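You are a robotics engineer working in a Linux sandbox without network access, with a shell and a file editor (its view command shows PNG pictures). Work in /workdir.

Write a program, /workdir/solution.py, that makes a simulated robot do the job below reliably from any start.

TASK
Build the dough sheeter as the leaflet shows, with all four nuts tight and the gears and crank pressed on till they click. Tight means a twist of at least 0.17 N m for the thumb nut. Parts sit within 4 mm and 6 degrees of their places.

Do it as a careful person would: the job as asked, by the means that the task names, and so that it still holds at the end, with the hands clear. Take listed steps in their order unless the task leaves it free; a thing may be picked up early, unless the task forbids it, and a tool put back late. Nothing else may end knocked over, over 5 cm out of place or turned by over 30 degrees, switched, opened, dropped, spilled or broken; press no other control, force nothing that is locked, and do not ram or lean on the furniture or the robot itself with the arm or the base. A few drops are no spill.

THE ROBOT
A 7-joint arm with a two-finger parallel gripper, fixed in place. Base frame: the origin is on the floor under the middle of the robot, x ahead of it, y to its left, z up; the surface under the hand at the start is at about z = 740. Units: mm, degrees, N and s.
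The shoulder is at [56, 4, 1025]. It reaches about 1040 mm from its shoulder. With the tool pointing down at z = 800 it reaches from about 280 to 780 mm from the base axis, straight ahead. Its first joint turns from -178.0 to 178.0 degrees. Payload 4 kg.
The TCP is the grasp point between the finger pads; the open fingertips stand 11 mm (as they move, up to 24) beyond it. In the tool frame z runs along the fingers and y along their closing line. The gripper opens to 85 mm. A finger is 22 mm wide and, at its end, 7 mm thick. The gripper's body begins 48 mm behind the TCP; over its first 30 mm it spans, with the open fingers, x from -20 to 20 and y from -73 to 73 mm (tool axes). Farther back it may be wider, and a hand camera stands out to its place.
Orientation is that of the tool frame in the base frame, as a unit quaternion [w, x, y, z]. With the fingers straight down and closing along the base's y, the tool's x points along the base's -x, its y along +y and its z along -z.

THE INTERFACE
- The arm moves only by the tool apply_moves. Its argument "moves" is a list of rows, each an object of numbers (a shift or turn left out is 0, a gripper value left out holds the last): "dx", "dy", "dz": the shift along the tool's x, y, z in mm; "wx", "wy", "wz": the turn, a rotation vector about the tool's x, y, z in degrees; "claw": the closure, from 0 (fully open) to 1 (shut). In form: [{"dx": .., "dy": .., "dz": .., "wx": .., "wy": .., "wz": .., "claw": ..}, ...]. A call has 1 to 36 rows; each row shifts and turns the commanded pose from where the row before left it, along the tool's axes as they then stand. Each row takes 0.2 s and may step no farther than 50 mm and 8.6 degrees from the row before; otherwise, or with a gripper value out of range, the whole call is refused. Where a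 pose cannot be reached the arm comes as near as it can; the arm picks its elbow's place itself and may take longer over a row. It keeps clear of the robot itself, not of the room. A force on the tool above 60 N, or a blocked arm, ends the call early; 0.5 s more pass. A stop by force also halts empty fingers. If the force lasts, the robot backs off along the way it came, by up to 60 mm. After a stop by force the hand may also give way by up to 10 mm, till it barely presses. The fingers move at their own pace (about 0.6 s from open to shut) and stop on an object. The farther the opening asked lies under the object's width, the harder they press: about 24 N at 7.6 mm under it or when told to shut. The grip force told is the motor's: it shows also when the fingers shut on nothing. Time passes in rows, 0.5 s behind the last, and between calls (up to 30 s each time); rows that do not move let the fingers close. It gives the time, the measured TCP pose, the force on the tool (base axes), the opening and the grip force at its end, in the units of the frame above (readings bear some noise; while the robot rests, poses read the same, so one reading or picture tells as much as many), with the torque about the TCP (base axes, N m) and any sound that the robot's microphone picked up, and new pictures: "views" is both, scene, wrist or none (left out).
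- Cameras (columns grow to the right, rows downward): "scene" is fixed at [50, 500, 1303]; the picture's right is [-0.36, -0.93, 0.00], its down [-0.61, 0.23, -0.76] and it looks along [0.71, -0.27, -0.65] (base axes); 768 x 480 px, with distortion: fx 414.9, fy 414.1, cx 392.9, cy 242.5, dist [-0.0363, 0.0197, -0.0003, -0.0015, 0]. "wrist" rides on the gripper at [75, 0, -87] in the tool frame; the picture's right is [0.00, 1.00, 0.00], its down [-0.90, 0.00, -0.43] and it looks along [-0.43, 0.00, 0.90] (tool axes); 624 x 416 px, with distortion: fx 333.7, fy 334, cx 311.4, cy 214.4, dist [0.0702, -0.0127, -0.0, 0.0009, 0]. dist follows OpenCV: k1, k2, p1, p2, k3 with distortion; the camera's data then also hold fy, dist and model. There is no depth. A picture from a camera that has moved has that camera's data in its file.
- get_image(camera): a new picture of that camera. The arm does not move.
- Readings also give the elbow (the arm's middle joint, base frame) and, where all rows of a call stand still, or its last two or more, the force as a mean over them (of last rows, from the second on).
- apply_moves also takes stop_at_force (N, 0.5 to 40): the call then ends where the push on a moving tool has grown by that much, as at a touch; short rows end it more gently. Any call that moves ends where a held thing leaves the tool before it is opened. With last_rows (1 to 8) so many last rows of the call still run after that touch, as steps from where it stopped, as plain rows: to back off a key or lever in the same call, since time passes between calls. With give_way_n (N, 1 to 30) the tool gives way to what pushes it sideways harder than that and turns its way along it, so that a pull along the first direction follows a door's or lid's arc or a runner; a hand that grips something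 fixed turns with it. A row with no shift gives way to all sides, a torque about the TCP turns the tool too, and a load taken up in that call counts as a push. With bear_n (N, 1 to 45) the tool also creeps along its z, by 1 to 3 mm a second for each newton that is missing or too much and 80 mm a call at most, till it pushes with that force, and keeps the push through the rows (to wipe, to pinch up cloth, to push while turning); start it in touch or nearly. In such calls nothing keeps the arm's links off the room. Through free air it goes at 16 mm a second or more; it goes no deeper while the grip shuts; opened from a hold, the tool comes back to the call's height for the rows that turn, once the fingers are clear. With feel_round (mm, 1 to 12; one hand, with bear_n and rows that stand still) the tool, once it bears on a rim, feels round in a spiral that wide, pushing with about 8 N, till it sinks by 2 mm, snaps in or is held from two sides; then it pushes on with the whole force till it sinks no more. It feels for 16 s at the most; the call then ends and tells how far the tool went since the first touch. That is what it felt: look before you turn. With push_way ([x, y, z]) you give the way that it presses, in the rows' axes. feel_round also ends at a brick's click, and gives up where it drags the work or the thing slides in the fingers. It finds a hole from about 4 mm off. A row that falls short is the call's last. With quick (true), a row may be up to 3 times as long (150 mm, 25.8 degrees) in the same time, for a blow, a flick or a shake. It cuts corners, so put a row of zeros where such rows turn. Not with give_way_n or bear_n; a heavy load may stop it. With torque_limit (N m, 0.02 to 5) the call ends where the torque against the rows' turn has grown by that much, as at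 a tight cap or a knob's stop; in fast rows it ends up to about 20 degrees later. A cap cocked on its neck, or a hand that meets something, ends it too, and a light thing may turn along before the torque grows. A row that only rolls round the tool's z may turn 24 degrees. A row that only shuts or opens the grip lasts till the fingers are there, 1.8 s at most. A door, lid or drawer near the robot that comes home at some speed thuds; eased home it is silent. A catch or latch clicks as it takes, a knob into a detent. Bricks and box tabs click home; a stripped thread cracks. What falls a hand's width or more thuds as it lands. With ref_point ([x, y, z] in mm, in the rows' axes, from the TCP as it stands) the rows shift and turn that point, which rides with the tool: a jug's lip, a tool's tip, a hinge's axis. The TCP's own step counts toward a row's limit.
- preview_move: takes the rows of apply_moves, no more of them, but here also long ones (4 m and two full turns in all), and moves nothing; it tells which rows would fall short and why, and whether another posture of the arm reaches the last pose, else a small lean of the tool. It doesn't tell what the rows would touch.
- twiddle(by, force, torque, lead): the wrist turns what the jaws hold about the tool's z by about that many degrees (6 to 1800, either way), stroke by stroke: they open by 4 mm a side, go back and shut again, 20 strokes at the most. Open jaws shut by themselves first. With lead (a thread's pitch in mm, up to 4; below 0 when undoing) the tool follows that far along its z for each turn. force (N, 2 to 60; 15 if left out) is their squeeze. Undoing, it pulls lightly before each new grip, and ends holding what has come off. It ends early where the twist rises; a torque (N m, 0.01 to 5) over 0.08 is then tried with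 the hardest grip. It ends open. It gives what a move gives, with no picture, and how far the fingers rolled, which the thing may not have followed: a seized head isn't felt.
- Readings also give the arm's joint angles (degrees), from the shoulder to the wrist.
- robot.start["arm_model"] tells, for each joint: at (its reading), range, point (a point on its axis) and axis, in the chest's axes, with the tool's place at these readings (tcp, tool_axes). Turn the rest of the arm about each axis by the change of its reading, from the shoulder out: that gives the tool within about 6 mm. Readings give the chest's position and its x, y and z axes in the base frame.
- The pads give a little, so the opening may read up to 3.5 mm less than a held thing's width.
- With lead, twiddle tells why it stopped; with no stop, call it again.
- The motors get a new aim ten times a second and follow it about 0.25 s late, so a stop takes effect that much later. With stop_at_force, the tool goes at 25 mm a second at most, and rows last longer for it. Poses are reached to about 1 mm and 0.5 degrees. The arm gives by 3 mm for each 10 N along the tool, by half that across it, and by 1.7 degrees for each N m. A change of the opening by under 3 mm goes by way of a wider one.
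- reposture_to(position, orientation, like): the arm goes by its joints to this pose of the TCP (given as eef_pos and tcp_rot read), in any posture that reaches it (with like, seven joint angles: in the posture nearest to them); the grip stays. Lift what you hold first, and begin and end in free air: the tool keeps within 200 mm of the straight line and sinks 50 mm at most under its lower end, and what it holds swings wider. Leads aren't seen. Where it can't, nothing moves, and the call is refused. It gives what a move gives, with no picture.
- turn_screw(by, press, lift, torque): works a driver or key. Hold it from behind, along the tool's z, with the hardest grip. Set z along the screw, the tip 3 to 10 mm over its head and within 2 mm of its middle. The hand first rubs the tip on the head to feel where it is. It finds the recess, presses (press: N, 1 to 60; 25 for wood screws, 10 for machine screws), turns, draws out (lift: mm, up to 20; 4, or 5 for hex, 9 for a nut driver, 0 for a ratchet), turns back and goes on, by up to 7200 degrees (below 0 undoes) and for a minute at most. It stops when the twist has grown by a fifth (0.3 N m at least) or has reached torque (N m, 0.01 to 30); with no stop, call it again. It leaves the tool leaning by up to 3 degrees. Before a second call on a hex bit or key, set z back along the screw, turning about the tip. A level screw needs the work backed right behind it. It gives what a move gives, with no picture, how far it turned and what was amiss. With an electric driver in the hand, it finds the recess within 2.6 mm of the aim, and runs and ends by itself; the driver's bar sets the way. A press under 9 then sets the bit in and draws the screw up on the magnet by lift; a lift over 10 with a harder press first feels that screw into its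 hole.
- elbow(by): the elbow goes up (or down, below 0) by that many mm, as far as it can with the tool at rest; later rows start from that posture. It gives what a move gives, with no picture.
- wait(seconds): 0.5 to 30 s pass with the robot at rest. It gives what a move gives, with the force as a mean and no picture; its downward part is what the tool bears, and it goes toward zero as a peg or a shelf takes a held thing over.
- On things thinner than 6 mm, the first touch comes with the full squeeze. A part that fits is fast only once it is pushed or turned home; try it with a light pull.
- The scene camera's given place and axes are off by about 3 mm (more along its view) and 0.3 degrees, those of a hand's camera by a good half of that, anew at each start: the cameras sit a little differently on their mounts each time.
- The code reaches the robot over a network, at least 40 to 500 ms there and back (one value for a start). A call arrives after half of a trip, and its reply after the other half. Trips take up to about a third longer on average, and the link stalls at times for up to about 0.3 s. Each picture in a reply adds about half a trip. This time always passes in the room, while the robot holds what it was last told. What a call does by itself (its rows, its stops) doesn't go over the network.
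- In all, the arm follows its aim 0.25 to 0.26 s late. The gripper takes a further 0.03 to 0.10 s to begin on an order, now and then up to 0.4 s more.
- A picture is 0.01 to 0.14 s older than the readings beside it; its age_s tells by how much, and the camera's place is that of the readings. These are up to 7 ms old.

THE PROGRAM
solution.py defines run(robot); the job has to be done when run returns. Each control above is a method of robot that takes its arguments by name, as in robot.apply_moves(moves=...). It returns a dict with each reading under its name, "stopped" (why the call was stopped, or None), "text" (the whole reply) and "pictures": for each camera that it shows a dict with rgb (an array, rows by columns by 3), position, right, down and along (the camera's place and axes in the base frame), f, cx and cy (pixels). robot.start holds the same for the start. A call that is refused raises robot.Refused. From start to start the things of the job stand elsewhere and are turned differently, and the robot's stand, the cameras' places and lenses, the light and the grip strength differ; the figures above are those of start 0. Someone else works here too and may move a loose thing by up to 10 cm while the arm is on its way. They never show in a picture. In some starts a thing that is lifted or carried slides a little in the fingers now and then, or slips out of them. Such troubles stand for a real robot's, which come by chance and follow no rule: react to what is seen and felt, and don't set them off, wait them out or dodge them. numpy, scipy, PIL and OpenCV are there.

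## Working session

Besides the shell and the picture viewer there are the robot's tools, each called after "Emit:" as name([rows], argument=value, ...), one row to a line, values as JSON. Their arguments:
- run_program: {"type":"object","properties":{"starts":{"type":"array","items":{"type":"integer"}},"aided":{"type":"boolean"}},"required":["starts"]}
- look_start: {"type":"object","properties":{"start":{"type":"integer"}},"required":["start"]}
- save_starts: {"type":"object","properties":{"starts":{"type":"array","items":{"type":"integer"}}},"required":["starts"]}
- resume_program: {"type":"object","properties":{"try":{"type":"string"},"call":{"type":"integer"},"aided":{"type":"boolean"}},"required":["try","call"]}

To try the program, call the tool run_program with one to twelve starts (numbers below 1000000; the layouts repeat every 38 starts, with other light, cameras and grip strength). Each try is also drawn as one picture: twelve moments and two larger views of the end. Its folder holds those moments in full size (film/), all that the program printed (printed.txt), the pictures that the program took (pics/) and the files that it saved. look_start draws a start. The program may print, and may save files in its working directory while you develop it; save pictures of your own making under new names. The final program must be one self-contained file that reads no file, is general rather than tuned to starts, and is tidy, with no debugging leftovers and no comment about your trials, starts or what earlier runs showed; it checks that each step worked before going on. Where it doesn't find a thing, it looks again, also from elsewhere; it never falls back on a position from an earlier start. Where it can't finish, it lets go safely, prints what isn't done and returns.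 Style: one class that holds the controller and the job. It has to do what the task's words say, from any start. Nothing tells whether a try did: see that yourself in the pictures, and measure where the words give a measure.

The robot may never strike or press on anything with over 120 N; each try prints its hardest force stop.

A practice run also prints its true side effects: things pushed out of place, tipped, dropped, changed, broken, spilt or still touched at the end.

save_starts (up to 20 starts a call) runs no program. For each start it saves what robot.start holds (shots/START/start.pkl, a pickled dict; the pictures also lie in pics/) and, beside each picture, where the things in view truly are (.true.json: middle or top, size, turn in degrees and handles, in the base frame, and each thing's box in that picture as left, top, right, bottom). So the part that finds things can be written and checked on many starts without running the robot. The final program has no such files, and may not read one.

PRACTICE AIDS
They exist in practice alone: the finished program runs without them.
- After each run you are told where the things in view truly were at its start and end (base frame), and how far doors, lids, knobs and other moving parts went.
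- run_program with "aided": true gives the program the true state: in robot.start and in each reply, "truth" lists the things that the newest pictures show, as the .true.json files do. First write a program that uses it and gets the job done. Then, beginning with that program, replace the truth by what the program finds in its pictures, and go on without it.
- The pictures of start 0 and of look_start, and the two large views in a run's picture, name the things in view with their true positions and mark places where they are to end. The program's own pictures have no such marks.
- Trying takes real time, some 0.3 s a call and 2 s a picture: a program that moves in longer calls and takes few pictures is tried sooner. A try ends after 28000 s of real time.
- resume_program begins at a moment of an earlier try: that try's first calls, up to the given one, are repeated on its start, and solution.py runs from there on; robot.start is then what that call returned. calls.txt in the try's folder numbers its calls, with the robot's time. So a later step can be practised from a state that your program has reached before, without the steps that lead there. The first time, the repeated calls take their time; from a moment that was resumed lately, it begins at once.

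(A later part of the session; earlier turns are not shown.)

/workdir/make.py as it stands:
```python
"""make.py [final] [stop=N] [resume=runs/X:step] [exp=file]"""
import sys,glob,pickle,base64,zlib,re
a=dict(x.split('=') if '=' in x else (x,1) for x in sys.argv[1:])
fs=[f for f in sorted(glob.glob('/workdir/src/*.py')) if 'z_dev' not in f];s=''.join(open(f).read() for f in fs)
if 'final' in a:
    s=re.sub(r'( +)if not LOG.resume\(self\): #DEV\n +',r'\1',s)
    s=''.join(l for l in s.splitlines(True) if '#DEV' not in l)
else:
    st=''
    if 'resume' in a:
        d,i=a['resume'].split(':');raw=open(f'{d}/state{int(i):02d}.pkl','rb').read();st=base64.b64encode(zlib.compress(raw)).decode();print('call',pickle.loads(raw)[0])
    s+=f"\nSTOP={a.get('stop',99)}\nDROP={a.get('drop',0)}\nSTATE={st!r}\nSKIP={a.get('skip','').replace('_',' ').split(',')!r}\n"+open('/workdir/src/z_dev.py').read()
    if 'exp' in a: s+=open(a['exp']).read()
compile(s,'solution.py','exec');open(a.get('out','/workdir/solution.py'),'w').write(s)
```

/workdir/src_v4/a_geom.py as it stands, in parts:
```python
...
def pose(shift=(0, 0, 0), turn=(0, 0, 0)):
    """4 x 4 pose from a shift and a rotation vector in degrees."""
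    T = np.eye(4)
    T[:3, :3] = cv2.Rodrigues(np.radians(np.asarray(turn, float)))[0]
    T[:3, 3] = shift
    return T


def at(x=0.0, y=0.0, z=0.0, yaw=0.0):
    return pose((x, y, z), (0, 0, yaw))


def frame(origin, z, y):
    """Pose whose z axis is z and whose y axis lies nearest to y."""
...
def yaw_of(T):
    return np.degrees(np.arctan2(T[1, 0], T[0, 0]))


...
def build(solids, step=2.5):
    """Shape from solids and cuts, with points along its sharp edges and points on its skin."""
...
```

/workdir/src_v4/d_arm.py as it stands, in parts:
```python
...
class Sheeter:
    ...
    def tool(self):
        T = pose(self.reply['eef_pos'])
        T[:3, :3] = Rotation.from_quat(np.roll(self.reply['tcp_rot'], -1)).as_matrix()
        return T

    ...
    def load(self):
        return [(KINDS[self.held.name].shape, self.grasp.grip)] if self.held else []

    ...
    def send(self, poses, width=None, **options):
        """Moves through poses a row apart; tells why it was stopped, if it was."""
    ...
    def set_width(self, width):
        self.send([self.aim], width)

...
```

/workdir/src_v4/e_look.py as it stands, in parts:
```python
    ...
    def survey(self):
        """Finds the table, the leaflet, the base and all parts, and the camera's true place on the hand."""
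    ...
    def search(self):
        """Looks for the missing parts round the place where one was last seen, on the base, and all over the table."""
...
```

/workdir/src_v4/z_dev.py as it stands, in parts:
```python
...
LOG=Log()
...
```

```bash
cd /workdir; for s in 39 25 21 24; do echo "== $s"; grep -E " (TW|NUT|GRIP|TROUBLE) " runs/021_start$s/log.txt | sed -E "s/^\[[^]]*\] //; s/'by': [0-9]+, 'force': 15, //; s/, 'lead': 1//; s/fingers rolled/rolled/; s/the twist at the wrist rose to the torque asked for/TORQUE/; s/'torque': //" | awk '/TW run/{a[n++]=$0; next} {if(n){for(i=(n>4?n-4:0);i<n;i++)print a[i]; print "n="n; n=0} print}' | cut -c1-150; done
```

```text
== 39
TW run {0.25} [(902.0, 141.0)] rolled: 150.0 | strokes: 2
TW run {0.25} [(902.0, -10.0)] rolled: 150.0 | strokes: 2
TW run {0.25} [(902.0, -158.0)] rolled: 150.0 | strokes: 2
TW run {0.25} [(901.0, 120.0)] rolled: 70.0 | strokes: 3 | stopped: TORQUE
n=15
TW more {0.25} [(901.0, 118.0)] rolled: 22.0 | strokes: 2 | stopped: TORQUE
TW more {0.25} [(901.0, 106.0)] rolled: 60.0 | strokes: 1
TW more {0.25} [(901.0, 105.0)] rolled: 60.0 | strokes: 2
TW more {0.3} [(901.0, 104.0)] rolled: 1.0 | strokes: 2 | stopped: TORQUE
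TW more {0.35} [(901.0, 103.0)] rolled: 2.0 | strokes: 2 | stopped: TORQUE
TW more {0.4} [(901.0, 102.0)] rolled: 60.0 | strokes: 2
TW more {0.5} [(901.0, 101.0)] rolled: 60.0 | strokes: 1
TW more {0.6} [(901.0, 101.0)] rolled: 60.0 | strokes: 1
TW more {0.8} [(901.0, 100.0)] rolled: 60.0 | strokes: 1
TW more {1.0} [(901.0, 100.0)] rolled: 60.0 | strokes: 1
TW more {1.3} [(901.0, 99.0)] rolled: 60.0 | strokes: 1
TW run {0.25} [(901.0, 99.0), (902.0, 93.0)] rolled: 150.0 | strokes: 2
TW run {0.25} [(901.0, 99.0), (902.0, -58.0)] rolled: 150.0 | strokes: 2
TW run {0.25} [(901.0, 99.0), (902.0, 153.0)] rolled: 150.0 | strokes: 2
TW run {0.25} [(901.0, 99.0), (901.0, 62.0)] rolled: 106.0 | strokes: 3 | stopped: TORQUE
n=15
GRIP [(901.0, 99.0), (901.0, 62.0)] 23.4 24.0
NUT 0 -0.3 [0.04, 0.18, 0.06] [(901.0, 99.0), (901.0, 62.0)] 23.4 False
NUT 3 2.5 [0.17, 0.15, 0.16] [(901.0, 99.0), (901.0, 62.0)] 23.4 False
NUT 6 5.7 [0.04, 0.14, 0.12] [(901.0, 99.0), (901.0, 61.0)] 23.9 False
NUT 9 9.4 [0.05, 0.01, 0.12] [(901.0, 99.0), (901.0, 61.0)] 23.9 False
NUT 12 12.5 [0.13, 0.12, 0.08] [(901.0, 99.0), (901.0, 60.0)] 24.5 False
NUT 16 16.9 [0.15, 0.0, -0.06] [(901.0, 99.0), (901.0, 60.0)] 24.5 False
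NUT 20 20.8 [0.04, 0.1, -0.08] [(901.0, 99.0), (901.0, 60.0)] 24.5 False
NUT 25 25.9 [-0.07, 0.08, -0.11] [(901.0, 99.0), (901.0, 60.0)] 24.4 False
NUT 30 30.8 [0.0, -0.03, 0.06] [(901.0, 99.0), (901.0, 60.0)] 23.6 False
NUT 25 25.6 [-0.05, -0.06, -0.01] [(901.0, 99.0), (901.0, 65.0)] 23.6 False
NUT 20 19.7 [-0.05, -0.01, 0.02] [(901.0, 99.0), (901.0, 71.0)] 23.6 False
NUT 15 14.7 [0.03, -0.05, -0.06] [(901.0, 99.0), (901.0, 76.0)] 23.6 False
NUT 10 9.7 [-0.01, -0.04, 0.05] [(901.0, 99.0), (901.0, 82.0)] 23.6 False
NUT 5 4.9 [-0.03, -0.06, -0.02] [(901.0, 99.0), (901.0, 87.0)] 23.6 False
NUT 0 -0.1 [-0.04, -0.03, 0.0] [(901.0, 99.0), (901.0, 92.0)] 23.6 False
NUT -10 -10.2 [0.01, -0.04, -0.02] [(901.0, 99.0), (901.0, 103.0)] 23.6 False
NUT -20 -20.1 [0.02, -0.01, -0.02] [(901.0, 99.0), (901.0, 113.0)] 23.6 False
NUT -30 -30.5 [-0.01, -0.01, 0.0] [(901.0, 99.0), (902.0, 124.0)] 23.2 False
NUT -45 -45.2 [0.0, -0.03, -0.02] [(901.0, 99.0), (902.0, 140.0)] 23.2 False
== 25
TW run {0.25} [(902.0, -56.0)] rolled: 150.0 | strokes: 2
TW run {0.25} [(902.0, 154.0)] rolled: 150.0 | strokes: 2
TW run {0.25} [(902.0, 4.0)] rolled: 150.0 | strokes: 2
TW run {0.25} [(901.0, -81.0)] rolled: 69.0 | strokes: 3 | stopped: TORQUE
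n=15
TW more {0.25} [(901.0, -83.0)] rolled: 17.0 | strokes: 2 | stopped: TORQUE
TW more {0.25} [(901.0, -88.0)] rolled: 1.0 | strokes: 2 | stopped: TORQUE
TW more {0.25} [(901.0, -90.0)] rolled: 2.0 | strokes: 2 | stopped: TORQUE
TW more {0.3} [(901.0, -91.0)] rolled: 2.0 | strokes: 2 | stopped: TORQUE
TW more {0.35} [(901.0, -94.0)] rolled: 2.0 | strokes: 2 | stopped: TORQUE
TW more {0.4} [(901.0, -97.0)] rolled: 10.0 | strokes: 2 | stopped: TORQUE
TW more {0.5} [(901.0, -101.0)] rolled: 11.0 | strokes: 2 | stopped: TORQUE
TW more {0.6} [(901.0, -105.0)] rolled: 60.0 | strokes: 2
TW more {0.8} [(901.0, -106.0)] rolled: 60.0 | strokes: 1
TW more {1.0} [(901.0, -106.0)] rolled: 60.0 | strokes: 1
TW more {1.3} [(901.0, -107.0)] rolled: 60.0 | strokes: 1
TW run {0.25} [(901.0, -107.0), (902.0, -123.0)] rolled: 150.0 | strokes: 2
TW run {0.25} [(901.0, -107.0), (902.0, 85.0)] rolled: 150.0 | strokes: 2
TW run {0.25} [(901.0, -107.0), (902.0, -64.0)] rolled: 150.0 | strokes: 2
TW run {0.25} [(901.0, -107.0), (901.0, -152.0)] rolled: 103.0 | strokes: 3 | stopped: TORQUE
n=15
GRIP [(901.0, -107.0), (901.0, -152.0)] 23.4 41.1
NUT 0 -0.6 [0.22, 0.14, 0.16] [(901.0, -107.0), (901.0, -153.0)] 23.1 False
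NUT 3 2.5 [0.14, 0.03, 0.05] [(901.0, -107.0), (901.0, -156.0)] 23.1 False
NUT 6 6.4 [0.1, 0.15, 0.24] [(901.0, -107.0), (901.0, -160.0)] 23.1 False
NUT 9 9.4 [0.06, 0.3, 0.09] [(901.0, -107.0), (901.0, -163.0)] 23.1 False
NUT 12 12.4 [0.13, 0.22, 0.19] [(901.0, -107.0), (901.0, -166.0)] 23.1 False
NUT 16 16.3 [0.39, 0.42, 0.24] [(901.0, -107.0), (901.0, -170.0)] 23.1 False
NUT 20 20.3 [0.44, 0.17, 0.33] [(901.0, -107.0), (901.0, -173.0)] 22.9 False
NUT 25 25.4 [0.23, 0.13, 0.09] [(901.0, -107.0), (901.0, -175.0)] 23.0 False
NUT 30 30.3 [0.36, 0.36, 0.18] [(901.0, -107.0), (901.0, -175.0)] 24.2 False
NUT 25 25.4 [0.19, 0.29, 0.22] [(901.0, -107.0), (901.0, -176.0)] 23.1 False
NUT 20 20.2 [-0.1, -0.06, -0.17] [(901.0, -107.0), (901.0, -175.0)] 22.6 False
NUT 15 15.5 [-0.31, -0.11, -0.13] [(901.0, -106.0), (901.0, -174.0)] 22.7 False
NUT 10 9.3 [-0.25, -0.26, -0.08] [(901.0, -106.0), (901.0, -168.0)] 22.7 False
NUT 5 4.1 [-0.16, -0.09, -0.12] [(901.0, -106.0), (901.0, -162.0)] 22.7 False
NUT 0 -1.0 [-0.15, -0.14, -0.19] [(901.0, -106.0), (901.0, -157.0)] 22.7 False
NUT -10 -11.3 [-0.13, -0.07, -0.08] [(901.0, -106.0), (901.0, -146.0)] 22.7 False
NUT -20 -21.2 [-0.08, -0.02, -0.08] [(901.0, -106.0), (901.0, -136.0)] 22.7 False
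NUT -30 -30.3 [0.03, -0.05, -0.06] [(901.0, -106.0), (901.0, -127.0)] 22.7 False
NUT -45 -45.1 [-0.07, -0.06, -0.01] [(901.0, -105.0), (901.0, -112.0)] 22.3 False
== 21
TW run {0.25} [(902.0, -100.0)] rolled: 150.0 | strokes: 2
TW run {0.25} [(902.0, 111.0)] rolled: 150.0 | strokes: 2
TW run {0.25} [(902.0, -40.0)] rolled: 150.0 | strokes: 2
TW run {0.25} [(901.0, -132.0)] rolled: 106.0 | strokes: 3 | stopped: TORQUE
n=15
TW more {0.25} [(901.0, -145.0)] rolled: 1.0 | strokes: 2 | stopped: TORQUE
TW more {0.25} [(901.0, -145.0)] rolled: 17.0 | strokes: 2 | stopped: TORQUE
TW more {0.25} [(901.0, -145.0)] rolled: 17.0 | strokes: 2 | stopped: TORQUE
TW more {0.3} [(901.0, -146.0)] rolled: 17.0 | strokes: 2 | stopped: TORQUE
TW more {0.35} [(901.0, -147.0)] rolled: 17.0 | strokes: 2 | stopped: TORQUE
TW more {0.4} [(901.0, -148.0)] rolled: 21.0 | strokes: 2 | stopped: TORQUE
TW more {0.5} [(901.0, -149.0)] rolled: 60.0 | strokes: 2
TW more {0.6} [(901.0, -150.0)] rolled: 60.0 | strokes: 2
TW more {0.8} [(901.0, -151.0)] rolled: 60.0 | strokes: 1
TW more {1.0} [(901.0, -152.0)] rolled: 60.0 | strokes: 1
TW more {1.3} [(901.0, -153.0)] rolled: 60.0 | strokes: 1
TW run {0.25} [(901.0, -152.0), (902.0, -31.0)] rolled: 150.0 | strokes: 2
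TW run {0.25} [(901.0, -152.0), (902.0, 179.0)] rolled: 150.0 | strokes: 2
TW run {0.25} [(901.0, -152.0), (902.0, 29.0)] rolled: 150.0 | strokes: 2
TW run {0.25} [(901.0, -152.0), (901.0, -59.0)] rolled: 104.0 | strokes: 3 | stopped: TORQUE
n=15
GRIP [(901.0, -152.0), (901.0, -59.0)] 23.6 30.7
NUT 0 -0.0 [0.04, 0.16, 0.03] [(901.0, -152.0), (901.0, -59.0)] 23.6 False
NUT 3 2.7 [0.12, 0.2, 0.18] [(901.0, -152.0), (901.0, -62.0)] 23.6 False
NUT 6 5.9 [0.28, 0.23, 0.22] [(901.0, -152.0), (901.0, -65.0)] 23.6 False
NUT 9 9.4 [0.27, 0.06, 0.19] [(901.0, -152.0), (901.0, -68.0)] 23.6 False
NUT 12 12.5 [0.13, 0.12, 0.01] [(901.0, -152.0), (901.0, -70.0)] 23.6 False
NUT 16 16.3 [0.2, 0.26, -0.03] [(901.0, -152.0), (901.0, -70.0)] 24.0 False
NUT 20 20.3 [0.07, 0.01, 0.17] [(901.0, -152.0), (901.0, -71.0)] 24.0 False
NUT 25 25.5 [0.18, 0.08, 0.14] [(901.0, -152.0), (901.0, -71.0)] 24.6 False
NUT 30 30.6 [-0.02, 0.13, -0.09] [(901.0, -152.0), (901.0, -71.0)] 24.6 False
NUT 25 26.0 [0.05, 0.08, 0.13] [(901.0, -152.0), (901.0, -71.0)] 24.6 False
NUT 20 19.4 [0.09, 0.05, -0.12] [(901.0, -152.0), (901.0, -71.0)] 23.7 False
NUT 15 14.3 [-0.11, 0.14, 0.0] [(901.0, -152.0), (901.0, -71.0)] 23.6 False
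NUT 10 8.9 [0.15, 0.31, 0.09] [(901.0, -152.0), (901.0, -71.0)] 23.4 False
NUT 5 4.4 [-0.05, -0.05, 0.04] [(901.0, -152.0), (901.0, -70.0)] 22.1 False
NUT 0 -0.4 [-0.13, -0.08, 0.03] [(901.0, -152.0), (901.0, -67.0)] 22.1 False
NUT -10 -10.6 [-0.14, -0.06, -0.11] [(901.0, -152.0), (901.0, -57.0)] 22.9 False
NUT -20 -20.4 [-0.04, -0.09, -0.07] [(901.0, -152.0), (901.0, -47.0)] 22.9 False
NUT -30 -30.5 [0.01, -0.07, -0.02] [(901.0, -152.0), (901.0, -37.0)] 22.9 False
NUT -45 -45.5 [0.01, -0.02, -0.03] [(901.0, -152.0), (901.0, -22.0)] 22.5 False
== 24
TW run {0.25} [(902.0, -36.0)] rolled: 150.0 | strokes: 2
TW run {0.25} [(902.0, 174.0)] rolled: 150.0 | strokes: 2
TW run {0.25} [(902.0, 24.0)] rolled: 150.0 | strokes: 2
TW run {0.25} [(901.0, -63.0)] rolled: 92.0 | strokes: 3 | stopped: TORQUE
n=15
TW more {0.25} [(901.0, -63.0)] rolled: 1.0 | strokes: 2 | stopped: TORQUE
TW more {0.25} [(901.0, -59.0)] rolled: 0.0 | strokes: 2 | stopped: TORQUE
TW more {0.25} [(901.0, -56.0)] rolled: 1.0 | strokes: 2 | stopped: TORQUE
TW more {0.3} [(901.0, -61.0)] rolled: 21.0 | strokes: 2 | stopped: TORQUE
TW more {0.35} [(901.0, -74.0)] rolled: 21.0 | strokes: 2 | stopped: TORQUE
TW more {0.4} [(901.0, -81.0)] rolled: 31.0 | strokes: 2 | stopped: TORQUE
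TW more {0.5} [(901.0, -89.0)] rolled: 1.0 | strokes: 2 | stopped: TORQUE
TW more {0.6} [(901.0, -90.0)] rolled: 1.0 | strokes: 2 | stopped: TORQUE
TW more {0.8} [(901.0, -92.0)] rolled: 60.0 | strokes: 2
TW more {1.0} [(901.0, -92.0)] rolled: 60.0 | strokes: 1
TW more {1.3} [(901.0, -93.0)] rolled: 60.0 | strokes: 1
TW run {0.25} [(901.0, -93.0), (902.0, -73.0)] rolled: 150.0 | strokes: 2
TW run {0.25} [(901.0, -93.0), (902.0, 136.0)] rolled: 150.0 | strokes: 2
TW run {0.25} [(901.0, -93.0), (902.0, -13.0)] rolled: 150.0 | strokes: 2
TW run {0.25} [(901.0, -93.0), (901.0, -100.0)] rolled: 83.0 | strokes: 3 | stopped: TORQUE
n=15
GRIP [(901.0, -93.0), (901.0, -100.0)] 23.6 43.2
NUT 0 -0.3 [0.04, 0.14, 0.21] [(901.0, -93.0), (901.0, -101.0)] 23.1 False
NUT 3 2.4 [0.12, 0.06, 0.08] [(901.0, -93.0), (901.0, -104.0)] 23.1 False
NUT 6 6.6 [0.33, 0.28, 0.11] [(901.0, -93.0), (901.0, -108.0)] 23.1 False
NUT 9 9.5 [0.21, 0.16, 0.26] [(901.0, -93.0), (901.0, -112.0)] 23.1 False
NUT 12 12.4 [0.06, 0.1, 0.17] [(901.0, -93.0), (901.0, -115.0)] 23.1 False
NUT 16 16.1 [0.11, 0.13, 0.41] [(901.0, -93.0), (901.0, -119.0)] 23.1 False
NUT 20 20.3 [0.19, 0.23, 0.17] [(901.0, -92.0), (901.0, -123.0)] 23.1 False
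NUT 25 25.3 [0.34, 0.18, 0.38] [(901.0, -92.0), (901.0, -128.0)] 23.1 False
NUT 30 30.4 [0.37, 0.17, 0.26] [(901.0, -92.0), (901.0, -132.0)] 23.1 False
NUT 25 25.7 [0.27, 0.24, 0.17] [(901.0, -92.0), (901.0, -132.0)] 22.7 False
NUT 20 20.2 [-0.26, -0.24, -0.07] [(901.0, -92.0), (901.0, -130.0)] 22.7 False
NUT 15 14.3 [-0.26, -0.1, -0.23] [(901.0, -92.0), (901.0, -124.0)] 22.7 False
NUT 10 9.1 [-0.18, -0.27, -0.08] [(901.0, -92.0), (901.0, -119.0)] 22.7 False
NUT 5 4.2 [-0.11, -0.07, -0.08] [(901.0, -92.0), (901.0, -114.0)] 22.7 False
NUT 0 -0.8 [-0.15, -0.08, -0.03] [(901.0, -92.0), (901.0, -108.0)] 22.7 False
NUT -10 -10.9 [-0.13, 0.0, -0.1] [(901.0, -92.0), (901.0, -98.0)] 22.7 False
NUT -20 -21.1 [-0.04, -0.08, 0.03] [(901.0, -92.0), (901.0, -88.0)] 22.7 False
NUT -30 -30.0 [-0.01, -0.02, -0.02] [(901.0, -92.0), (901.0, -79.0)] 22.7 False
NUT -45 -45.1 [-0.01, -0.03, -0.01] [(901.0, -92.0), (901.0, -63.0)] 22.7 False
```

```bash
cd /workdir
python3 - <<'E'
import re,pickle
for s in (39,25,21,24):
    L=[l for l in open(f'runs/021_start{s}/log.txt') if ' TW ' in l]
    seq=[];cur=None
    out=[]
    for l in L:
        nuts=eval(re.search(r'\} (\[.*?\])',l).group(1));tag=l.split(' TW ')[1].split()[0]
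        out.append((tag,nuts[-1] if nuts else None))
    # split
    i=[k for k in range(1,len(out)) if out[k][0]=='run' and out[k-1][0]=='more'][0]
    for part in (out[:i],out[i:]):
        ys=[p[1][1] for p in part if p[1]];d=[round((a-b+60)%360-60) for a,b in zip(ys,ys[1:])]
        print(s,[p[1][0] for p in part if p[1]][:15:2],d[:14],sum(d[:14])+150)
d=pickle.load(open('shots/1/start.pkl','rb'));print(d.keys());print(d['text'][:600]);print([(j if not isinstance(j,list) else j) for j in d['arm_model'].get('range',[])])
E
for d in runs/018_* runs/019_*; do echo -n "$(basename $d):"; grep -A4 "grasp bronze" $d/log.txt 2>/dev/null | grep -m1 "mv 1 w0" | sed -E 's/.* w ([0-9.]+) .*/\1/' | tr '\n' ' '; done
```

```text
39 [907.0, 906.0, 905.0, 904.0, 904.0, 903.0, 902.0, 901.0] [151, 150, 151, 147, 151, 151, 146, 150, 150, 150, 150, 151, 148, 82] 2178
39 [907.0, 906.0, 905.0, 905.0, 904.0, 903.0, 902.0, 901.0] [149, 149, 151, 149, 150, 150, 151, 150, 150, 149, 150, 151, 149, 91] 2189
25 [907.0, 906.0, 905.0, 904.0, 904.0, 903.0, 902.0, 901.0] [150, 153, 149, 150, 151, 149, 150, 151, 149, 151, 150, 150, 150, 85] 2188
25 [907.0, 906.0, 905.0, 904.0, 904.0, 903.0, 902.0, 901.0] [154, 150, 152, 145, 150, 151, 148, 150, 150, 151, 149, 152, 149, 88] 2189
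21 [907.0, 906.0, 905.0, 905.0, 904.0, 903.0, 902.0, 901.0] [150, 149, 150, 151, 149, 150, 150, 149, 150, 151, 148, 149, 151, 92] 2189
21 [907.0, 906.0, 905.0, 904.0, 904.0, 903.0, 902.0, 901.0] [150, 150, 151, 149, 150, 150, 149, 150, 151, 150, 149, 150, 150, 88] 2187
24 [907.0, 906.0, 905.0, 904.0, 904.0, 903.0, 902.0, 901.0] [151, 150, 151, 150, 149, 151, 150, 150, 150, 150, 150, 150, 150, 87] 2189
24 [907.0, 906.0, 905.0, 905.0, 904.0, 903.0, 902.0, 901.0] [150, 150, 151, 148, 150, 151, 149, 150, 151, 149, 150, 151, 149, 87] 2186
dict_keys(['stopped', 'text', 'time', 'eef_pos', 'tcp_rot', 'force', 'moment', 'gripper_width', 'finger_force', 'joint angles', 'elbow', 'chest position', 'chest axes', 'pictures', 'arm_model'])
time: 0.0
eef_pos: [540.1, -62.4, 1010.5]
tcp_rot: [0.001, 0.0, 1.0, 0.0]
force: [0.7, 0.3, -0.3]
moment: [-0.03, 0.0, 0.03]
gripper_width: 85.3
finger_force: 0.1
joint angles: [19.8, 29.4, 44.7, 81.4, -20.7, 77.5, -154.4]
elbow: [260.8, 66.7, 1388.3]
chest position: [-0.0, 0.0, 1024.7]
chest axes: [[1.0, 0.0004, 0.0], [-0.0004, 1.0, 0.0], [0.0, 0.0, 1.0]]
[[-175.0, 175.0], [-126.0, 126.0], [-175.0, 175.0], [2.0, 145.0], [-175.0, 175.0], [-117.0, 117.0], [-175.0, 175.0]]
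018_start1:26.0 018_start10:26.4 018_start14:26.3 018_start17:26.0 018_start3:0.0 018_start47:26.2 018_start5:26.0 018_start58:25.8 018_start6:25.7 018_start7:26.0 018_start74:0.3 018_start75:26.0 019_start18:26.0 019_start19:25.9 019_start21:25.9 019_start22:0.0 019_start23:26.1 019_start24:26.0 019_start25:26.0 019_start27:26.0 019_start28:25.9 019_start30:26.1 019_start39:39.9 019_start96:26.0 
```

```bash
cd /workdir; cat > tmp/exp_nut2.py <<'E'

def experiment(me):
    truth=[t for t in me.robot.start['truth'] if t['name']=='thumb nut'] if isinstance(me.robot.start['truth'],list) else [t for t in me.robot.start['truth']['things'] if t['name']=='thumb nut']
    S=Item(yaw=None,th=-2160+150)
    def theta():
        L=me.reply.get('truth');L=L if isinstance(L,list) else (L or {}).get('things',[])
        y=[t['yaw'] for t in L if t['name']=='thumb nut' and t['centre'][2]>850][0]
        if S.yaw is not None: S.th+=(S.yaw-y+170)%360-170
        S.yaw=y
        return round(S.th)
    LOG.dump=lambda *a:None;me.survey()
    loose=me.loose
    known=[t for t in loose() if t.name=='thumb nut' and min(np.linalg.norm(t.pose[:2,3]-u['centre'][:2]) for u in truth)>20]
    me.loose=lambda:[t for t in loose() if not any(t is k for k in known)]
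    def tighten(step,seat):
        centred = at(z=2) @ seat @ me.grasp.pose
        def recentre(q=75):
            start = frame(centred[:3, 3], centred[:3, 2], me.aim[:3, 1]);turn = me.reply['joint angles'][6] - q
            me.send([start @ at(yaw=turn * share) for share in np.linspace(0, 1, int(abs(turn) / 22) + 2)])
        def tw(tag,**kw):
            recentre();me.reply=me.robot.twiddle(**kw);me.aim=me.tool()
            LOG('TW',tag,kw.get('torque'),theta(),' | '.join(l for l in me.reply['text'].split('\n') if l.startswith(('fingers','strokes','stopped','heard'))))
        def own(tag,per,n,dx=0,**o):
            recentre();me.send([me.aim@at(x=dx)]*2);me.set_width(0);A=me.aim;f=me.reply['finger_force']
            st=me.send([A@at(yaw=per*i) for i in range(1,n+1)],**o);m=me.reply['moment'][2];heard='heard' in me.reply['text'] and me.reply['text'].split('heard')[1][:30];F=me.reply['force'];rolled=yaw_of(inv(A)@me.tool());me.aim=me.tool();me.set_width(34)
            LOG('TW',tag,per,theta(),'grip',f,'M',m,'F',F,heard,'rolled',round(rolled),(st or '')[:40])
        def reset(first=True):
            for _ in range(3):
                tw('undo',by=-60,force=60,lead=-1);me.set_width(34)
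                if theta()<10: break
            if first: tw('run',by=150,force=15,torque=0.25,lead=1)
        for _ in range(24):
            tw('run',by=150,force=15,torque=0.25,lead=1)
            if 'torque asked for' in me.reply['text']: break
        for _ in range(3): tw('M1',by=150,force=60,torque=0.45,lead=1)
        reset()
        for _ in range(3): own('M2',23.5,5)
        reset()
        for _ in range(2): own('M3',5,14)
        reset()
        for _ in range(2): own('M4',23.5,5,7)
        reset()
        for _ in range(2): own('M5',23.5,1)
        reset(False)
        for t in (.1,.15,.2,.25,.3,.35): own('lim%s'%t,2,30,torque_limit=t)
        for _ in range(4): own('M2',23.5,6)
        raise SystemExit
    me.tighten=tighten
    for i in (0,10,12):
        LOG.i=i;LOG('STEP',i);me.build(me.steps[i])
E
python3 make.py exp=tmp/exp_nut2.py
```

```text
(no output)
```

Emit:
run_program(starts=[39,0,21,24], aided=true)

```text
start 39: the program ran to its end; ended at 731 s after 254 calls; force stops 0; side effects: none; picture: runs/022_start39/film.png
truly, at the start (base frame, mm): sheeter base middle [540.0, 132.0, 821.0], turned -95.0 degrees; slotted cheek middle [584.0, 311.0, 800.0], turned -98.0 degrees; cap bar middle [734.0, 448.0, 748.0], turned 102.0 degrees; low bronze bearing middle [665.0, 664.0, 750.0], turned 150.0 degrees; gap block middle [377.0, 644.0, 761.0], turned -130.0 degrees; top bearing middle [370.0, 432.0, 757.0], turned -178.0 degrees; slotted cheek middle [599.0, 409.0, 800.0], turned -103.0 degrees; cap bar middle [441.0, 339.0, 748.0], turned -87.0 degrees; low bronze bearing middle [641.0, 563.0, 750.0], turned -165.0 degrees; gap block middle [394.0, 236.0, 761.0], turned 75.0 degrees; top bearing middle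 [703.0, 180.0, 757.0], turned -72.0 degrees; white roller middle [560.0, -188.0, 766.0], turned -180.0 degrees; steel roller middle [631.0, -195.0, 766.0], turned 180.0 degrees; feed bridge middle [439.0, -240.0, 785.0], turned -100.0 degrees; thumb nut middle [513.0, 453.0, 748.0], turned 134.0 degrees; thumb nut middle [431.0, 428.0, 748.0], turned 112.0 degrees
truly, at the end (base frame, mm): sheeter base middle [568.0, 128.0, 821.0], turned -43.0 degrees; slotted cheek middle [529.0, 204.0, 817.0], turned -43.0 degrees; cap bar middle [734.0, 448.0, 748.0], turned 102.0 degrees; low bronze bearing middle [665.0, 664.0, 750.0], turned 150.0 degrees; gap block middle [377.0, 644.0, 761.0], turned -130.0 degrees; top bearing middle [370.0, 432.0, 757.0], turned -178.0 degrees; slotted cheek middle [599.0, 409.0, 800.0], turned -103.0 degrees; cap bar middle [529.0, 205.0, 885.0], turned -43.0 degrees; low bronze bearing middle [641.0, 563.0, 750.0], turned -165.0 degrees; gap block middle [394.0, 236.0, 761.0], turned 75.0 degrees; top bearing middle [703.0, 180.0, 757.0], turned -72.0 degrees; white roller middle [560.0, -188.0, 766.0], turned -180.0 degrees; steel roller middle [631.0, -195.0, 766.0], turned 180.0 degrees; feed bridge middle [439.0, -240.0, 785.0], turned -100.0 degrees; thumb nut middle [507.0, 183.0, 901.0], turned 139.0 degrees; thumb nut middle [431.0, 428.0, 748.0], turned 112.0 degrees
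step 12 real 788

start 0: the program ran to its end; ended at 829 s after 272 calls; force stops 0; side effects: sh base is still touched; picture: runs/022_start0/film.png
truly, at the start (base frame, mm): sheeter base middle [604.0, 107.0, 821.0], turned -94.0 degrees; slotted cheek middle [624.0, 306.0, 800.0], turned -57.0 degrees; cap bar middle [725.0, 499.0, 748.0], turned -107.0 degrees; low bronze bearing middle [407.0, 404.0, 750.0], turned 159.0 degrees; gap block middle [329.0, 82.0, 761.0], turned 30.0 degrees; top bearing middle [382.0, 476.0, 757.0], turned 146.0 degrees; slotted cheek middle [545.0, 401.0, 800.0], turned -81.0 degrees; cap bar middle [377.0, 559.0, 748.0], turned 123.0 degrees; low bronze bearing middle [393.0, 112.0, 750.0], turned 118.0 degrees; gap block middle [476.0, 185.0, 761.0], turned -36.0 degrees; top bearing middle [500.0, 585.0, 757.0], turned 158.0 degrees; white roller middle [560.0, -188.0, 766.0], turned -180.0 degrees; steel roller middle [632.0, -195.0, 766.0], turned 180.0 degrees; feed bridge middle [400.0, -209.0, 785.0], turned -144.0 degrees; thumb nut middle [674.0, 428.0, 748.0], turned 178.0 degrees; thumb nut middle [557.0, 472.0, 748.0], turned -9.0 degrees
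truly, at the end (base frame, mm): sheeter base middle [593.0, 101.0, 821.0], turned -70.0 degrees; slotted cheek middle [591.0, 188.0, 817.0], turned 110.0 degrees; cap bar middle [592.0, 188.0, 885.0], turned 111.0 degrees; low bronze bearing middle [407.0, 404.0, 750.0], turned 159.0 degrees; gap block middle [329.0, 82.0, 761.0], turned 30.0 degrees; top bearing middle [382.0, 476.0, 757.0], turned 146.0 degrees; slotted cheek middle [545.0, 401.0, 800.0], turned -81.0 degrees; cap bar middle [377.0, 559.0, 748.0], turned 123.0 degrees; low bronze bearing middle [393.0, 112.0, 750.0], turned 118.0 degrees; gap block middle [453.0, 175.0, 761.0], turned -52.0 degrees; top bearing middle [500.0, 585.0, 757.0], turned 158.0 degrees; white roller middle [560.0, -188.0, 766.0], turned -180.0 degrees; steel roller middle [632.0, -195.0, 766.0], turned 180.0 degrees; feed bridge middle [400.0, -209.0, 785.0], turned -144.0 degrees; thumb nut middle [563.0, 178.0, 901.0], turned 169.0 degrees; thumb nut middle [557.0, 472.0, 748.0], turned -9.0 degrees
step 12 real 859

start 21: the program ran to its end; ended at 856 s after 286 calls; force stops 0; side effects: none; picture: runs/022_start21/film.png
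truly, at the start (base frame, mm): sheeter base middle [401.0, 132.0, 821.0], turned -93.0 degrees; slotted cheek middle [419.0, 295.0, 800.0], turned -126.0 degrees; cap bar middle [500.0, 664.0, 748.0], turned -93.0 degrees; low bronze bearing middle [234.0, 241.0, 750.0], turned 141.0 degrees; gap block middle [329.0, 483.0, 761.0], turned 12.0 degrees; top bearing middle [270.0, 695.0, 757.0], turned -113.0 degrees; slotted cheek middle [524.0, 376.0, 800.0], turned -99.0 degrees; cap bar middle [535.0, 575.0, 748.0], turned -126.0 degrees; low bronze bearing middle [447.0, 449.0, 750.0], turned 37.0 degrees; gap block middle [373.0, 384.0, 761.0], turned -72.0 degrees; top bearing middle [544.0, 227.0, 757.0], turned -135.0 degrees; white roller middle [460.0, -138.0, 766.0], turned -180.0 degrees; steel roller middle [531.0, -145.0, 766.0], turned 180.0 degrees; feed bridge middle [330.0, -202.0, 785.0], turned -169.0 degrees; thumb nut middle [496.0, 319.0, 748.0], turned 94.0 degrees; thumb nut middle [643.0, 513.0, 748.0], turned 21.0 degrees
truly, at the end (base frame, mm): sheeter base middle [417.0, 124.0, 821.0], turned -106.0 degrees; slotted cheek middle [468.0, 194.0, 817.0], turned -107.0 degrees; cap bar middle [500.0, 664.0, 748.0], turned -93.0 degrees; low bronze bearing middle [234.0, 241.0, 750.0], turned 141.0 degrees; gap block middle [329.0, 483.0, 761.0], turned 12.0 degrees; top bearing middle [270.0, 695.0, 757.0], turned -113.0 degrees; slotted cheek middle [524.0, 376.0, 800.0], turned -99.0 degrees; cap bar middle [468.0, 194.0, 885.0], turned -106.0 degrees; low bronze bearing middle [447.0, 449.0, 750.0], turned 37.0 degrees; gap block middle [373.0, 384.0, 761.0], turned -72.0 degrees; top bearing middle [544.0, 227.0, 757.0], turned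 -135.0 degrees; white roller middle [460.0, -138.0, 766.0], turned -180.0 degrees; feed bridge middle [330.0, -202.0, 785.0], turned -169.0 degrees; thumb nut middle [439.0, 203.0, 901.0], turned -13.0 degrees; thumb nut middle [643.0, 513.0, 748.0], turned 21.0 degrees; thumb nut middle [318.0, 542.0, 748.0], turned 99.0 degrees
step 12 real 864 12:fingers missed thumb nut; 12:thumb nut is not where it was

start 24: the program ran to its end; ended at 788 s after 256 calls; force stops 0; side effects: none; picture: runs/022_start24/film.png
truly, at the start (base frame, mm): sheeter base middle [456.0, 143.0, 821.0], turned 17.0 degrees; slotted cheek middle [528.0, 297.0, 800.0], turned -115.0 degrees; cap bar middle [444.0, 412.0, 748.0], turned -170.0 degrees; low bronze bearing middle [367.0, 506.0, 750.0], turned 153.0 degrees; gap block middle [647.0, 105.0, 761.0], turned 161.0 degrees; top bearing middle [523.0, 406.0, 757.0], turned -80.0 degrees; slotted cheek middle [675.0, 300.0, 800.0], turned -77.0 degrees; cap bar middle [479.0, 630.0, 748.0], turned 3.0 degrees; low bronze bearing middle [589.0, 596.0, 750.0], turned 58.0 degrees; gap block middle [426.0, 319.0, 761.0], turned 153.0 degrees; top bearing middle [356.0, 569.0, 757.0], turned -179.0 degrees; white roller middle [560.0, -188.0, 766.0], turned -180.0 degrees; steel roller middle [631.0, -195.0, 766.0], turned 180.0 degrees; feed bridge middle [441.0, -279.0, 785.0], turned 64.0 degrees; thumb nut middle [364.0, 333.0, 748.0], turned -11.0 degrees; thumb nut middle [415.0, 592.0, 748.0], turned -31.0 degrees
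truly, at the end (base frame, mm): sheeter base middle [446.0, 105.0, 821.0], turned 21.0 degrees; slotted cheek middle [360.0, 102.0, 817.0], turned -159.0 degrees; cap bar middle [360.0, 102.0, 885.0], turned -159.0 degrees; low bronze bearing middle [367.0, 506.0, 750.0], turned 153.0 degrees; gap block middle [647.0, 105.0, 761.0], turned 161.0 degrees; top bearing middle [523.0, 406.0, 757.0], turned -80.0 degrees; slotted cheek middle [675.0, 300.0, 800.0], turned -77.0 degrees; cap bar middle [479.0, 630.0, 748.0], turned 3.0 degrees; low bronze bearing middle [589.0, 596.0, 750.0], turned 58.0 degrees; gap block middle [426.0, 319.0, 761.0], turned 153.0 degrees; top bearing middle [356.0, 569.0, 757.0], turned -179.0 degrees; white roller middle [560.0, -188.0, 766.0], turned -180.0 degrees; steel roller middle [631.0, -195.0, 766.0], turned 180.0 degrees; feed bridge middle [441.0, -279.0, 785.0], turned 64.0 degrees; thumb nut middle [370.0, 74.0, 901.0], turned -117.0 degrees; thumb nut middle [415.0, 592.0, 748.0], turned -31.0 degrees
step 12 real 826
```

```bash
cd /workdir; for s in 39 0 21 24; do echo "== $s"; grep -E " (TW|TROUBLE) |Error" runs/022_start$s/log.txt | sed -E "s/^\[[^]]*\] TW //; s/fingers rolled/rolled/; s/stopped: the twist at the wrist rose to the torque asked for/TORQUE/" | grep -v -E "^run 0.25 -" | cut -c1-110; done
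```

```text
== 39
run 0.25 26 rolled: 106.0 | strokes: 3 | TORQUE
M1 0.45 40 rolled: 150.0 | strokes: 3
M1 0.45 41 rolled: 150.0 | strokes: 2
M1 0.45 42 rolled: 150.0 | strokes: 2
undo None 41 rolled: -60.0 | strokes: 3
undo None 39 rolled: -60.0 | strokes: 3
undo None 20 rolled: -60.0 | strokes: 3
run 0.25 23 rolled: 21.0 | strokes: 2 | TORQUE
M2 23.5 35 grip 23.3 M 0.1 F [-1.1, -1.4, 1.1] False rolled 117 
M2 23.5 37 grip 23.3 M 0.31 F [-2.2, -1.3, 2.1] False rolled 117 
M2 23.5 39 grip 24.1 M 0.33 F [-3.5, -6.1, 0.9] False rolled 118 
undo None 3 rolled: -60.0 | strokes: 3
run 0.25 27 rolled: 11.0 | strokes: 2 | TORQUE
M3 5 36 grip 23.9 M -0.02 F [-2.4, 2.4, 0.0] False rolled 70 
M3 5 37 grip 23.6 M 0.17 F [-1.7, 1.7, 0.1] False rolled 69 
undo None -24 rolled: -60.0 | strokes: 3
run 0.25 25 rolled: 59.0 | strokes: 2 | TORQUE
M4 23.5 34 grip 23.4 M 0.1 F [0.0, -6.6, 1.5] False rolled 118 
M4 23.5 29 grip 24.3 M -0.02 F [0.3, -0.4, 0.3] False rolled 94 stopped in row 5: the held thing left th
undo None 25 rolled: 0.0 | strokes: 0 | stopped: the jaws are shut, and hold nothing
undo None 25 rolled: 0.0 | strokes: 0 | stopped: the jaws are shut, and hold nothing
undo None 25 rolled: 0.0 | strokes: 0 | stopped: the jaws are shut, and hold nothing
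run 0.25 25 rolled: 0.0 | strokes: 0 | stopped: the jaws are shut, and hold nothing
M5 23.5 25 grip 18.8 M -0.03 F [-1.0, -0.9, 0.1] False rolled 24 
M5 23.5 25 grip 18.5 M -0.01 F [-0.1, 0.5, -0.6] False rolled 23 
undo None 25 rolled: 0.0 | strokes: 0 | stopped: the jaws are shut, and hold nothing
undo None 25 rolled: 0.0 | strokes: 0 | stopped: the jaws are shut, and hold nothing
undo None 25 rolled: 0.0 | strokes: 0 | stopped: the jaws are shut, and hold nothing
lim0.1 2 25 grip 18.8 M 0.03 F [-0.1, -0.1, 0.6] False rolled 60 
lim0.15 2 25 grip 19.2 M 0.0 F [-0.1, 0.4, 0.9] False rolled 60 
lim0.2 2 17 grip 19.3 M 0.03 F [-0.1, -0.2, 0.1] False rolled 60 
lim0.25 2 1 grip 18.2 M -0.03 F [0.0, -0.8, -0.5] False rolled 60 
lim0.3 2 1 grip 19.5 M 0.01 F [-5.3, 0.7, 1.7] False rolled 60 
lim0.35 2 1 grip 18.7 M 0.09 F [-7.6, 2.9, 0.4] False rolled 59 
M2 23.5 -2 grip 19.8 M -0.03 F [0.7, -0.3, -0.3] False rolled 141 
M2 23.5 -1 grip 22.6 M 0.04 F [0.1, 0.7, -0.2] False rolled 42 stopped in row 3: the held thing left th
M2 23.5 -1 grip 19.0 M 0.0 F [-0.1, 0.7, -0.7] False rolled 141 
M2 23.5 -1 grip 19.8 M 0.02 F [-1.7, -2.1, -0.1] False rolled 141 
== 0
run 0.25 24 rolled: 98.0 | strokes: 3 | TORQUE
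M1 0.45 33 rolled: 150.0 | strokes: 2
M1 0.45 36 rolled: 150.0 | strokes: 3
M1 0.45 37 rolled: 150.0 | strokes: 3
undo None 35 rolled: -60.0 | strokes: 3
undo None -16 rolled: -60.0 | strokes: 2
run 0.25 34 rolled: 150.0 | strokes: 2
M2 23.5 34 grip 23.8 M 0.07 F [1.0, 2.7, -0.9] False rolled 118 
M2 23.5 35 grip 23.5 M 0.05 F [0.0, 2.1, 0.1] False rolled 117 
M2 23.5 35 grip 24.0 M 0.14 F [0.1, 2.3, 0.5] False rolled 118 
undo None -24 rolled: -60.0 | strokes: 3
run 0.25 34 rolled: 70.0 | strokes: 3 | TORQUE
M3 5 34 grip 23.9 M 0.26 F [-2.1, 1.8, 0.1] False rolled 70 
M3 5 34 grip 24.5 M -0.06 F [-3.9, 2.6, -0.4] False rolled 70 
undo None -15 rolled: -60.0 | strokes: 3
run 0.25 25 rolled: 45.0 | strokes: 2 | TORQUE
M4 23.5 32 grip 23.8 M 0.27 F [0.4, -8.5, -0.6] False rolled 117 
M4 23.5 29 grip 23.8 M 0.01 F [1.2, -0.7, 0.5] False rolled 92 stopped in row 5: the held thing left th
undo None 23 rolled: 0.0 | strokes: 0 | stopped: the jaws are shut, and hold nothing
undo None 23 rolled: 0.0 | strokes: 0 | stopped: the jaws are shut, and hold nothing
undo None 23 rolled: 0.0 | strokes: 0 | stopped: the jaws are shut, and hold nothing
run 0.25 23 rolled: 0.0 | strokes: 0 | stopped: the jaws are shut, and hold nothing
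M5 23.5 23 grip 17.5 M 0.0 F [-0.7, -0.4, -0.5] False rolled 24 
M5 23.5 23 grip 17.4 M 0.0 F [0.3, -0.1, -0.1] False rolled 24 
undo None 23 rolled: 0.0 | strokes: 0 | stopped: the jaws are shut, and hold nothing
undo None 23 rolled: 0.0 | strokes: 0 | stopped: the jaws are shut, and hold nothing
undo None 23 rolled: 0.0 | strokes: 0 | stopped: the jaws are shut, and hold nothing
lim0.1 2 23 grip 19.3 M -0.02 F [0.1, 0.3, 0.2] False rolled 60 
lim0.15 2 16 grip 16.8 M 0.01 F [-0.5, -0.2, 0.0] False rolled 60 
lim0.2 2 16 grip 19.2 M 0.0 F [0.2, 0.1, 0.5] False rolled 60 
lim0.25 2 16 grip 18.6 M -0.06 F [-0.1, -0.5, -0.3] False rolled 60 
lim0.3 2 16 grip 19.2 M 0.02 F [-0.3, 0.2, -0.8] False rolled 60 
lim0.35 2 16 grip 17.4 M 0.0 F [-0.7, 0.4, 0.0] False rolled 60 
M2 23.5 16 grip 17.2 M 0.01 F [0.4, 0.3, 0.3] False rolled 141 
M2 23.5 16 grip 19.5 M -0.05 F [-0.7, -0.1, 0.3] False rolled 141 
M2 23.5 16 grip 19.7 M -0.04 F [-0.7, -0.6, 0.7] False rolled 141 
M2 23.5 16 grip 19.2 M 0.02 F [-0.3, 0.1, 0.6] False rolled 141 
== 21
[92 226s 241r] TROUBLE the fingers missed the thumb nut
[94 233s 251r] TROUBLE the thumb nut is not where it was
run 0.25 35 rolled: 76.0 | strokes: 3 | TORQUE
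M1 0.45 43 rolled: 27.0 | strokes: 2 | TORQUE
M1 0.45 45 rolled: 2.0 | strokes: 2 | TORQUE
M1 0.45 45 rolled: 11.0 | strokes: 2 | TORQUE
undo None 24 rolled: -60.0 | strokes: 3
undo None -20 rolled: -60.0 | strokes: 3
run 0.25 21 rolled: 47.0 | strokes: 2 | TORQUE
M2 23.5 45 grip 31.1 M 0.15 F [-0.9, 2.2, 1.9] False rolled 117 
M2 23.5 46 grip 30.4 M 0.04 F [0.1, 1.9, 1.4] False rolled 118 
M2 23.5 47 grip 31.2 M 0.02 F [1.4, 2.0, 2.2] False rolled 118 
undo None 4 rolled: -60.0 | strokes: 3
run 0.25 21 rolled: 11.0 | strokes: 2 | TORQUE
M3 5 44 grip 30.9 M 0.21 F [-1.6, 1.9, 0.8] False rolled 70 
M3 5 45 grip 30.1 M 0.26 F [-2.8, 3.5, -0.1] False rolled 70 
undo None 18 rolled: -60.0 | strokes: 3
undo None -48 rolled: -60.0 | strokes: 3
run 0.25 38 rolled: 126.0 | strokes: 3 | TORQUE
M4 23.5 44 grip 31.2 M 0.13 F [1.5, -11.9, 1.7] False rolled 118 
M4 23.5 39 grip 31.3 M 0.01 F [1.1, 0.6, 1.1] False rolled 67 stopped in row 4: the held thing left th
undo None 36 rolled: 0.0 | strokes: 0 | stopped: the jaws are shut, and hold nothing
undo None 35 rolled: 0.0 | strokes: 0 | stopped: the jaws are shut, and hold nothing
undo None 35 rolled: 0.0 | strokes: 0 | stopped: the jaws are shut, and hold nothing
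run 0.25 35 rolled: 0.0 | strokes: 0 | stopped: the jaws are shut, and hold nothing
M5 23.5 35 grip 22.6 M 0.01 F [0.0, 0.2, 0.1] False rolled 24 
M5 23.5 35 grip 25.1 M 0.02 F [0.6, 0.9, 0.5] False rolled 24 
undo None 35 rolled: 0.0 | strokes: 0 | stopped: the jaws are shut, and hold nothing
undo None 35 rolled: 0.0 | strokes: 0 | stopped: the jaws are shut, and hold nothing
undo None 35 rolled: 0.0 | strokes: 0 | stopped: the jaws are shut, and hold nothing
lim0.1 2 35 grip 23.1 M -0.03 F [0.2, 0.8, 0.0] False rolled 60 
lim0.15 2 35 grip 24.8 M 0.03 F [0.0, 0.5, -1.1] False rolled 60 
lim0.2 2 35 grip 24.9 M 0.04 F [0.6, -0.7, 0.4] False rolled 60 
lim0.25 2 35 grip 25.1 M 0.01 F [-0.4, 0.3, -0.8] False rolled 60 
lim0.3 2 36 grip 22.2 M 0.02 F [0.3, -0.2, 1.3] False rolled 60 
lim0.35 2 42 grip 22.5 M -0.03 F [0.9, 0.2, 0.1] False rolled 60 
M2 23.5 45 grip 25.1 M -0.02 F [0.7, -0.4, 0.4] False rolled 141 
M2 23.5 45 grip 24.5 M 0.0 F [0.2, 0.0, 0.0] False rolled 141 
M2 23.5 49 grip 25.0 M 0.03 F [0.6, -0.1, -0.3] False rolled 141 
M2 23.5 59 grip 24.8 M -0.02 F [-0.7, 0.3, -0.3] False rolled 141 
== 24
run 0.25 43 rolled: 92.0 | strokes: 3 | TORQUE
M1 0.45 68 rolled: 82.0 | strokes: 2 | TORQUE
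M1 0.45 70 rolled: 21.0 | strokes: 2 | TORQUE
M1 0.45 71 rolled: 59.0 | strokes: 2 | TORQUE
undo None 23 rolled: -60.0 | strokes: 2
undo None -31 rolled: -60.0 | strokes: 1
run 0.25 40 rolled: 69.0 | strokes: 3 | TORQUE
M2 23.5 71 grip 43.1 M 0.73 F [1.3, 0.0, -0.8] False rolled 116 
M2 23.5 72 grip 43.0 M 0.3 F [0.2, 1.8, 0.0] False rolled 117 
M2 23.5 72 grip 42.3 M 0.09 F [0.1, -0.4, 0.0] False rolled 118 
undo None 69 rolled: -7.0 | strokes: 2 | stopped: it turns too hard, or the strokes slip, at about 1.15 N m
undo None 31 rolled: -60.0 | strokes: 3
undo None -27 rolled: -60.0 | strokes: 3
run 0.25 29 rolled: 41.0 | strokes: 2 | TORQUE
M3 5 70 grip 43.4 M 0.23 F [-1.2, 0.1, -0.1] False rolled 69 
M3 5 71 grip 42.9 M 0.26 F [-1.8, 1.6, -0.2] False rolled 69 
undo None 44 rolled: -60.0 | strokes: 3
undo None 3 rolled: -60.0 | strokes: 2
run 0.25 41 rolled: 21.0 | strokes: 2 | TORQUE
M4 23.5 76 grip 42.6 M -0.02 F [-0.3, -1.2, 0.3] False rolled 87 stopped in row 5: the held thing left th
M4 23.5 72 grip 33.1 M -0.03 F [0.3, -0.1, -0.4] False rolled 117 
undo None 72 rolled: 0.0 | strokes: 0 | stopped: the jaws are shut, and hold nothing
undo None 71 rolled: 0.0 | strokes: 0 | stopped: the jaws are shut, and hold nothing
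undo None 70 rolled: 0.0 | strokes: 0 | stopped: the jaws are shut, and hold nothing
run 0.25 69 rolled: 0.0 | strokes: 0 | stopped: the jaws are shut, and hold nothing
M5 23.5 69 grip 34.5 M 0.0 F [0.6, -0.1, -0.3] False rolled 24 
M5 23.5 69 grip 33.6 M -0.01 F [0.0, 0.1, -0.2] False rolled 23 
undo None 69 rolled: 0.0 | strokes: 0 | stopped: the jaws are shut, and hold nothing
undo None 69 rolled: 0.0 | strokes: 0 | stopped: the jaws are shut, and hold nothing
undo None 69 rolled: 0.0 | strokes: 0 | stopped: the jaws are shut, and hold nothing
lim0.1 2 69 grip 34.8 M -0.01 F [0.0, 1.2, 0.7] False rolled 60 
lim0.15 2 69 grip 32.5 M 0.01 F [0.8, 0.2, 0.3] False rolled 60 
lim0.2 2 69 grip 30.2 M 0.03 F [-0.5, 0.2, 0.4] False rolled 60 
lim0.25 2 68 grip 34.9 M 0.0 F [0.4, -0.7, -0.3] False rolled 60 
lim0.3 2 68 grip 34.4 M 0.01 F [0.2, -0.4, -1.2] False rolled 60 
lim0.35 2 66 grip 34.8 M 0.03 F [0.2, 0.6, 0.5] False rolled 60 
M2 23.5 66 grip 34.5 M 0.0 F [-1.0, -0.9, 0.2] False rolled 141 
M2 23.5 66 grip 34.2 M 0.0 F [-0.5, 0.0, -0.3] False rolled 141 
M2 23.5 66 grip 34.8 M 0.0 F [0.8, -0.5, 1.2] False rolled 141 
M2 23.5 63 grip 35.2 M 0.0 F [0.4, -0.8, -1.1] False rolled 141 
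```

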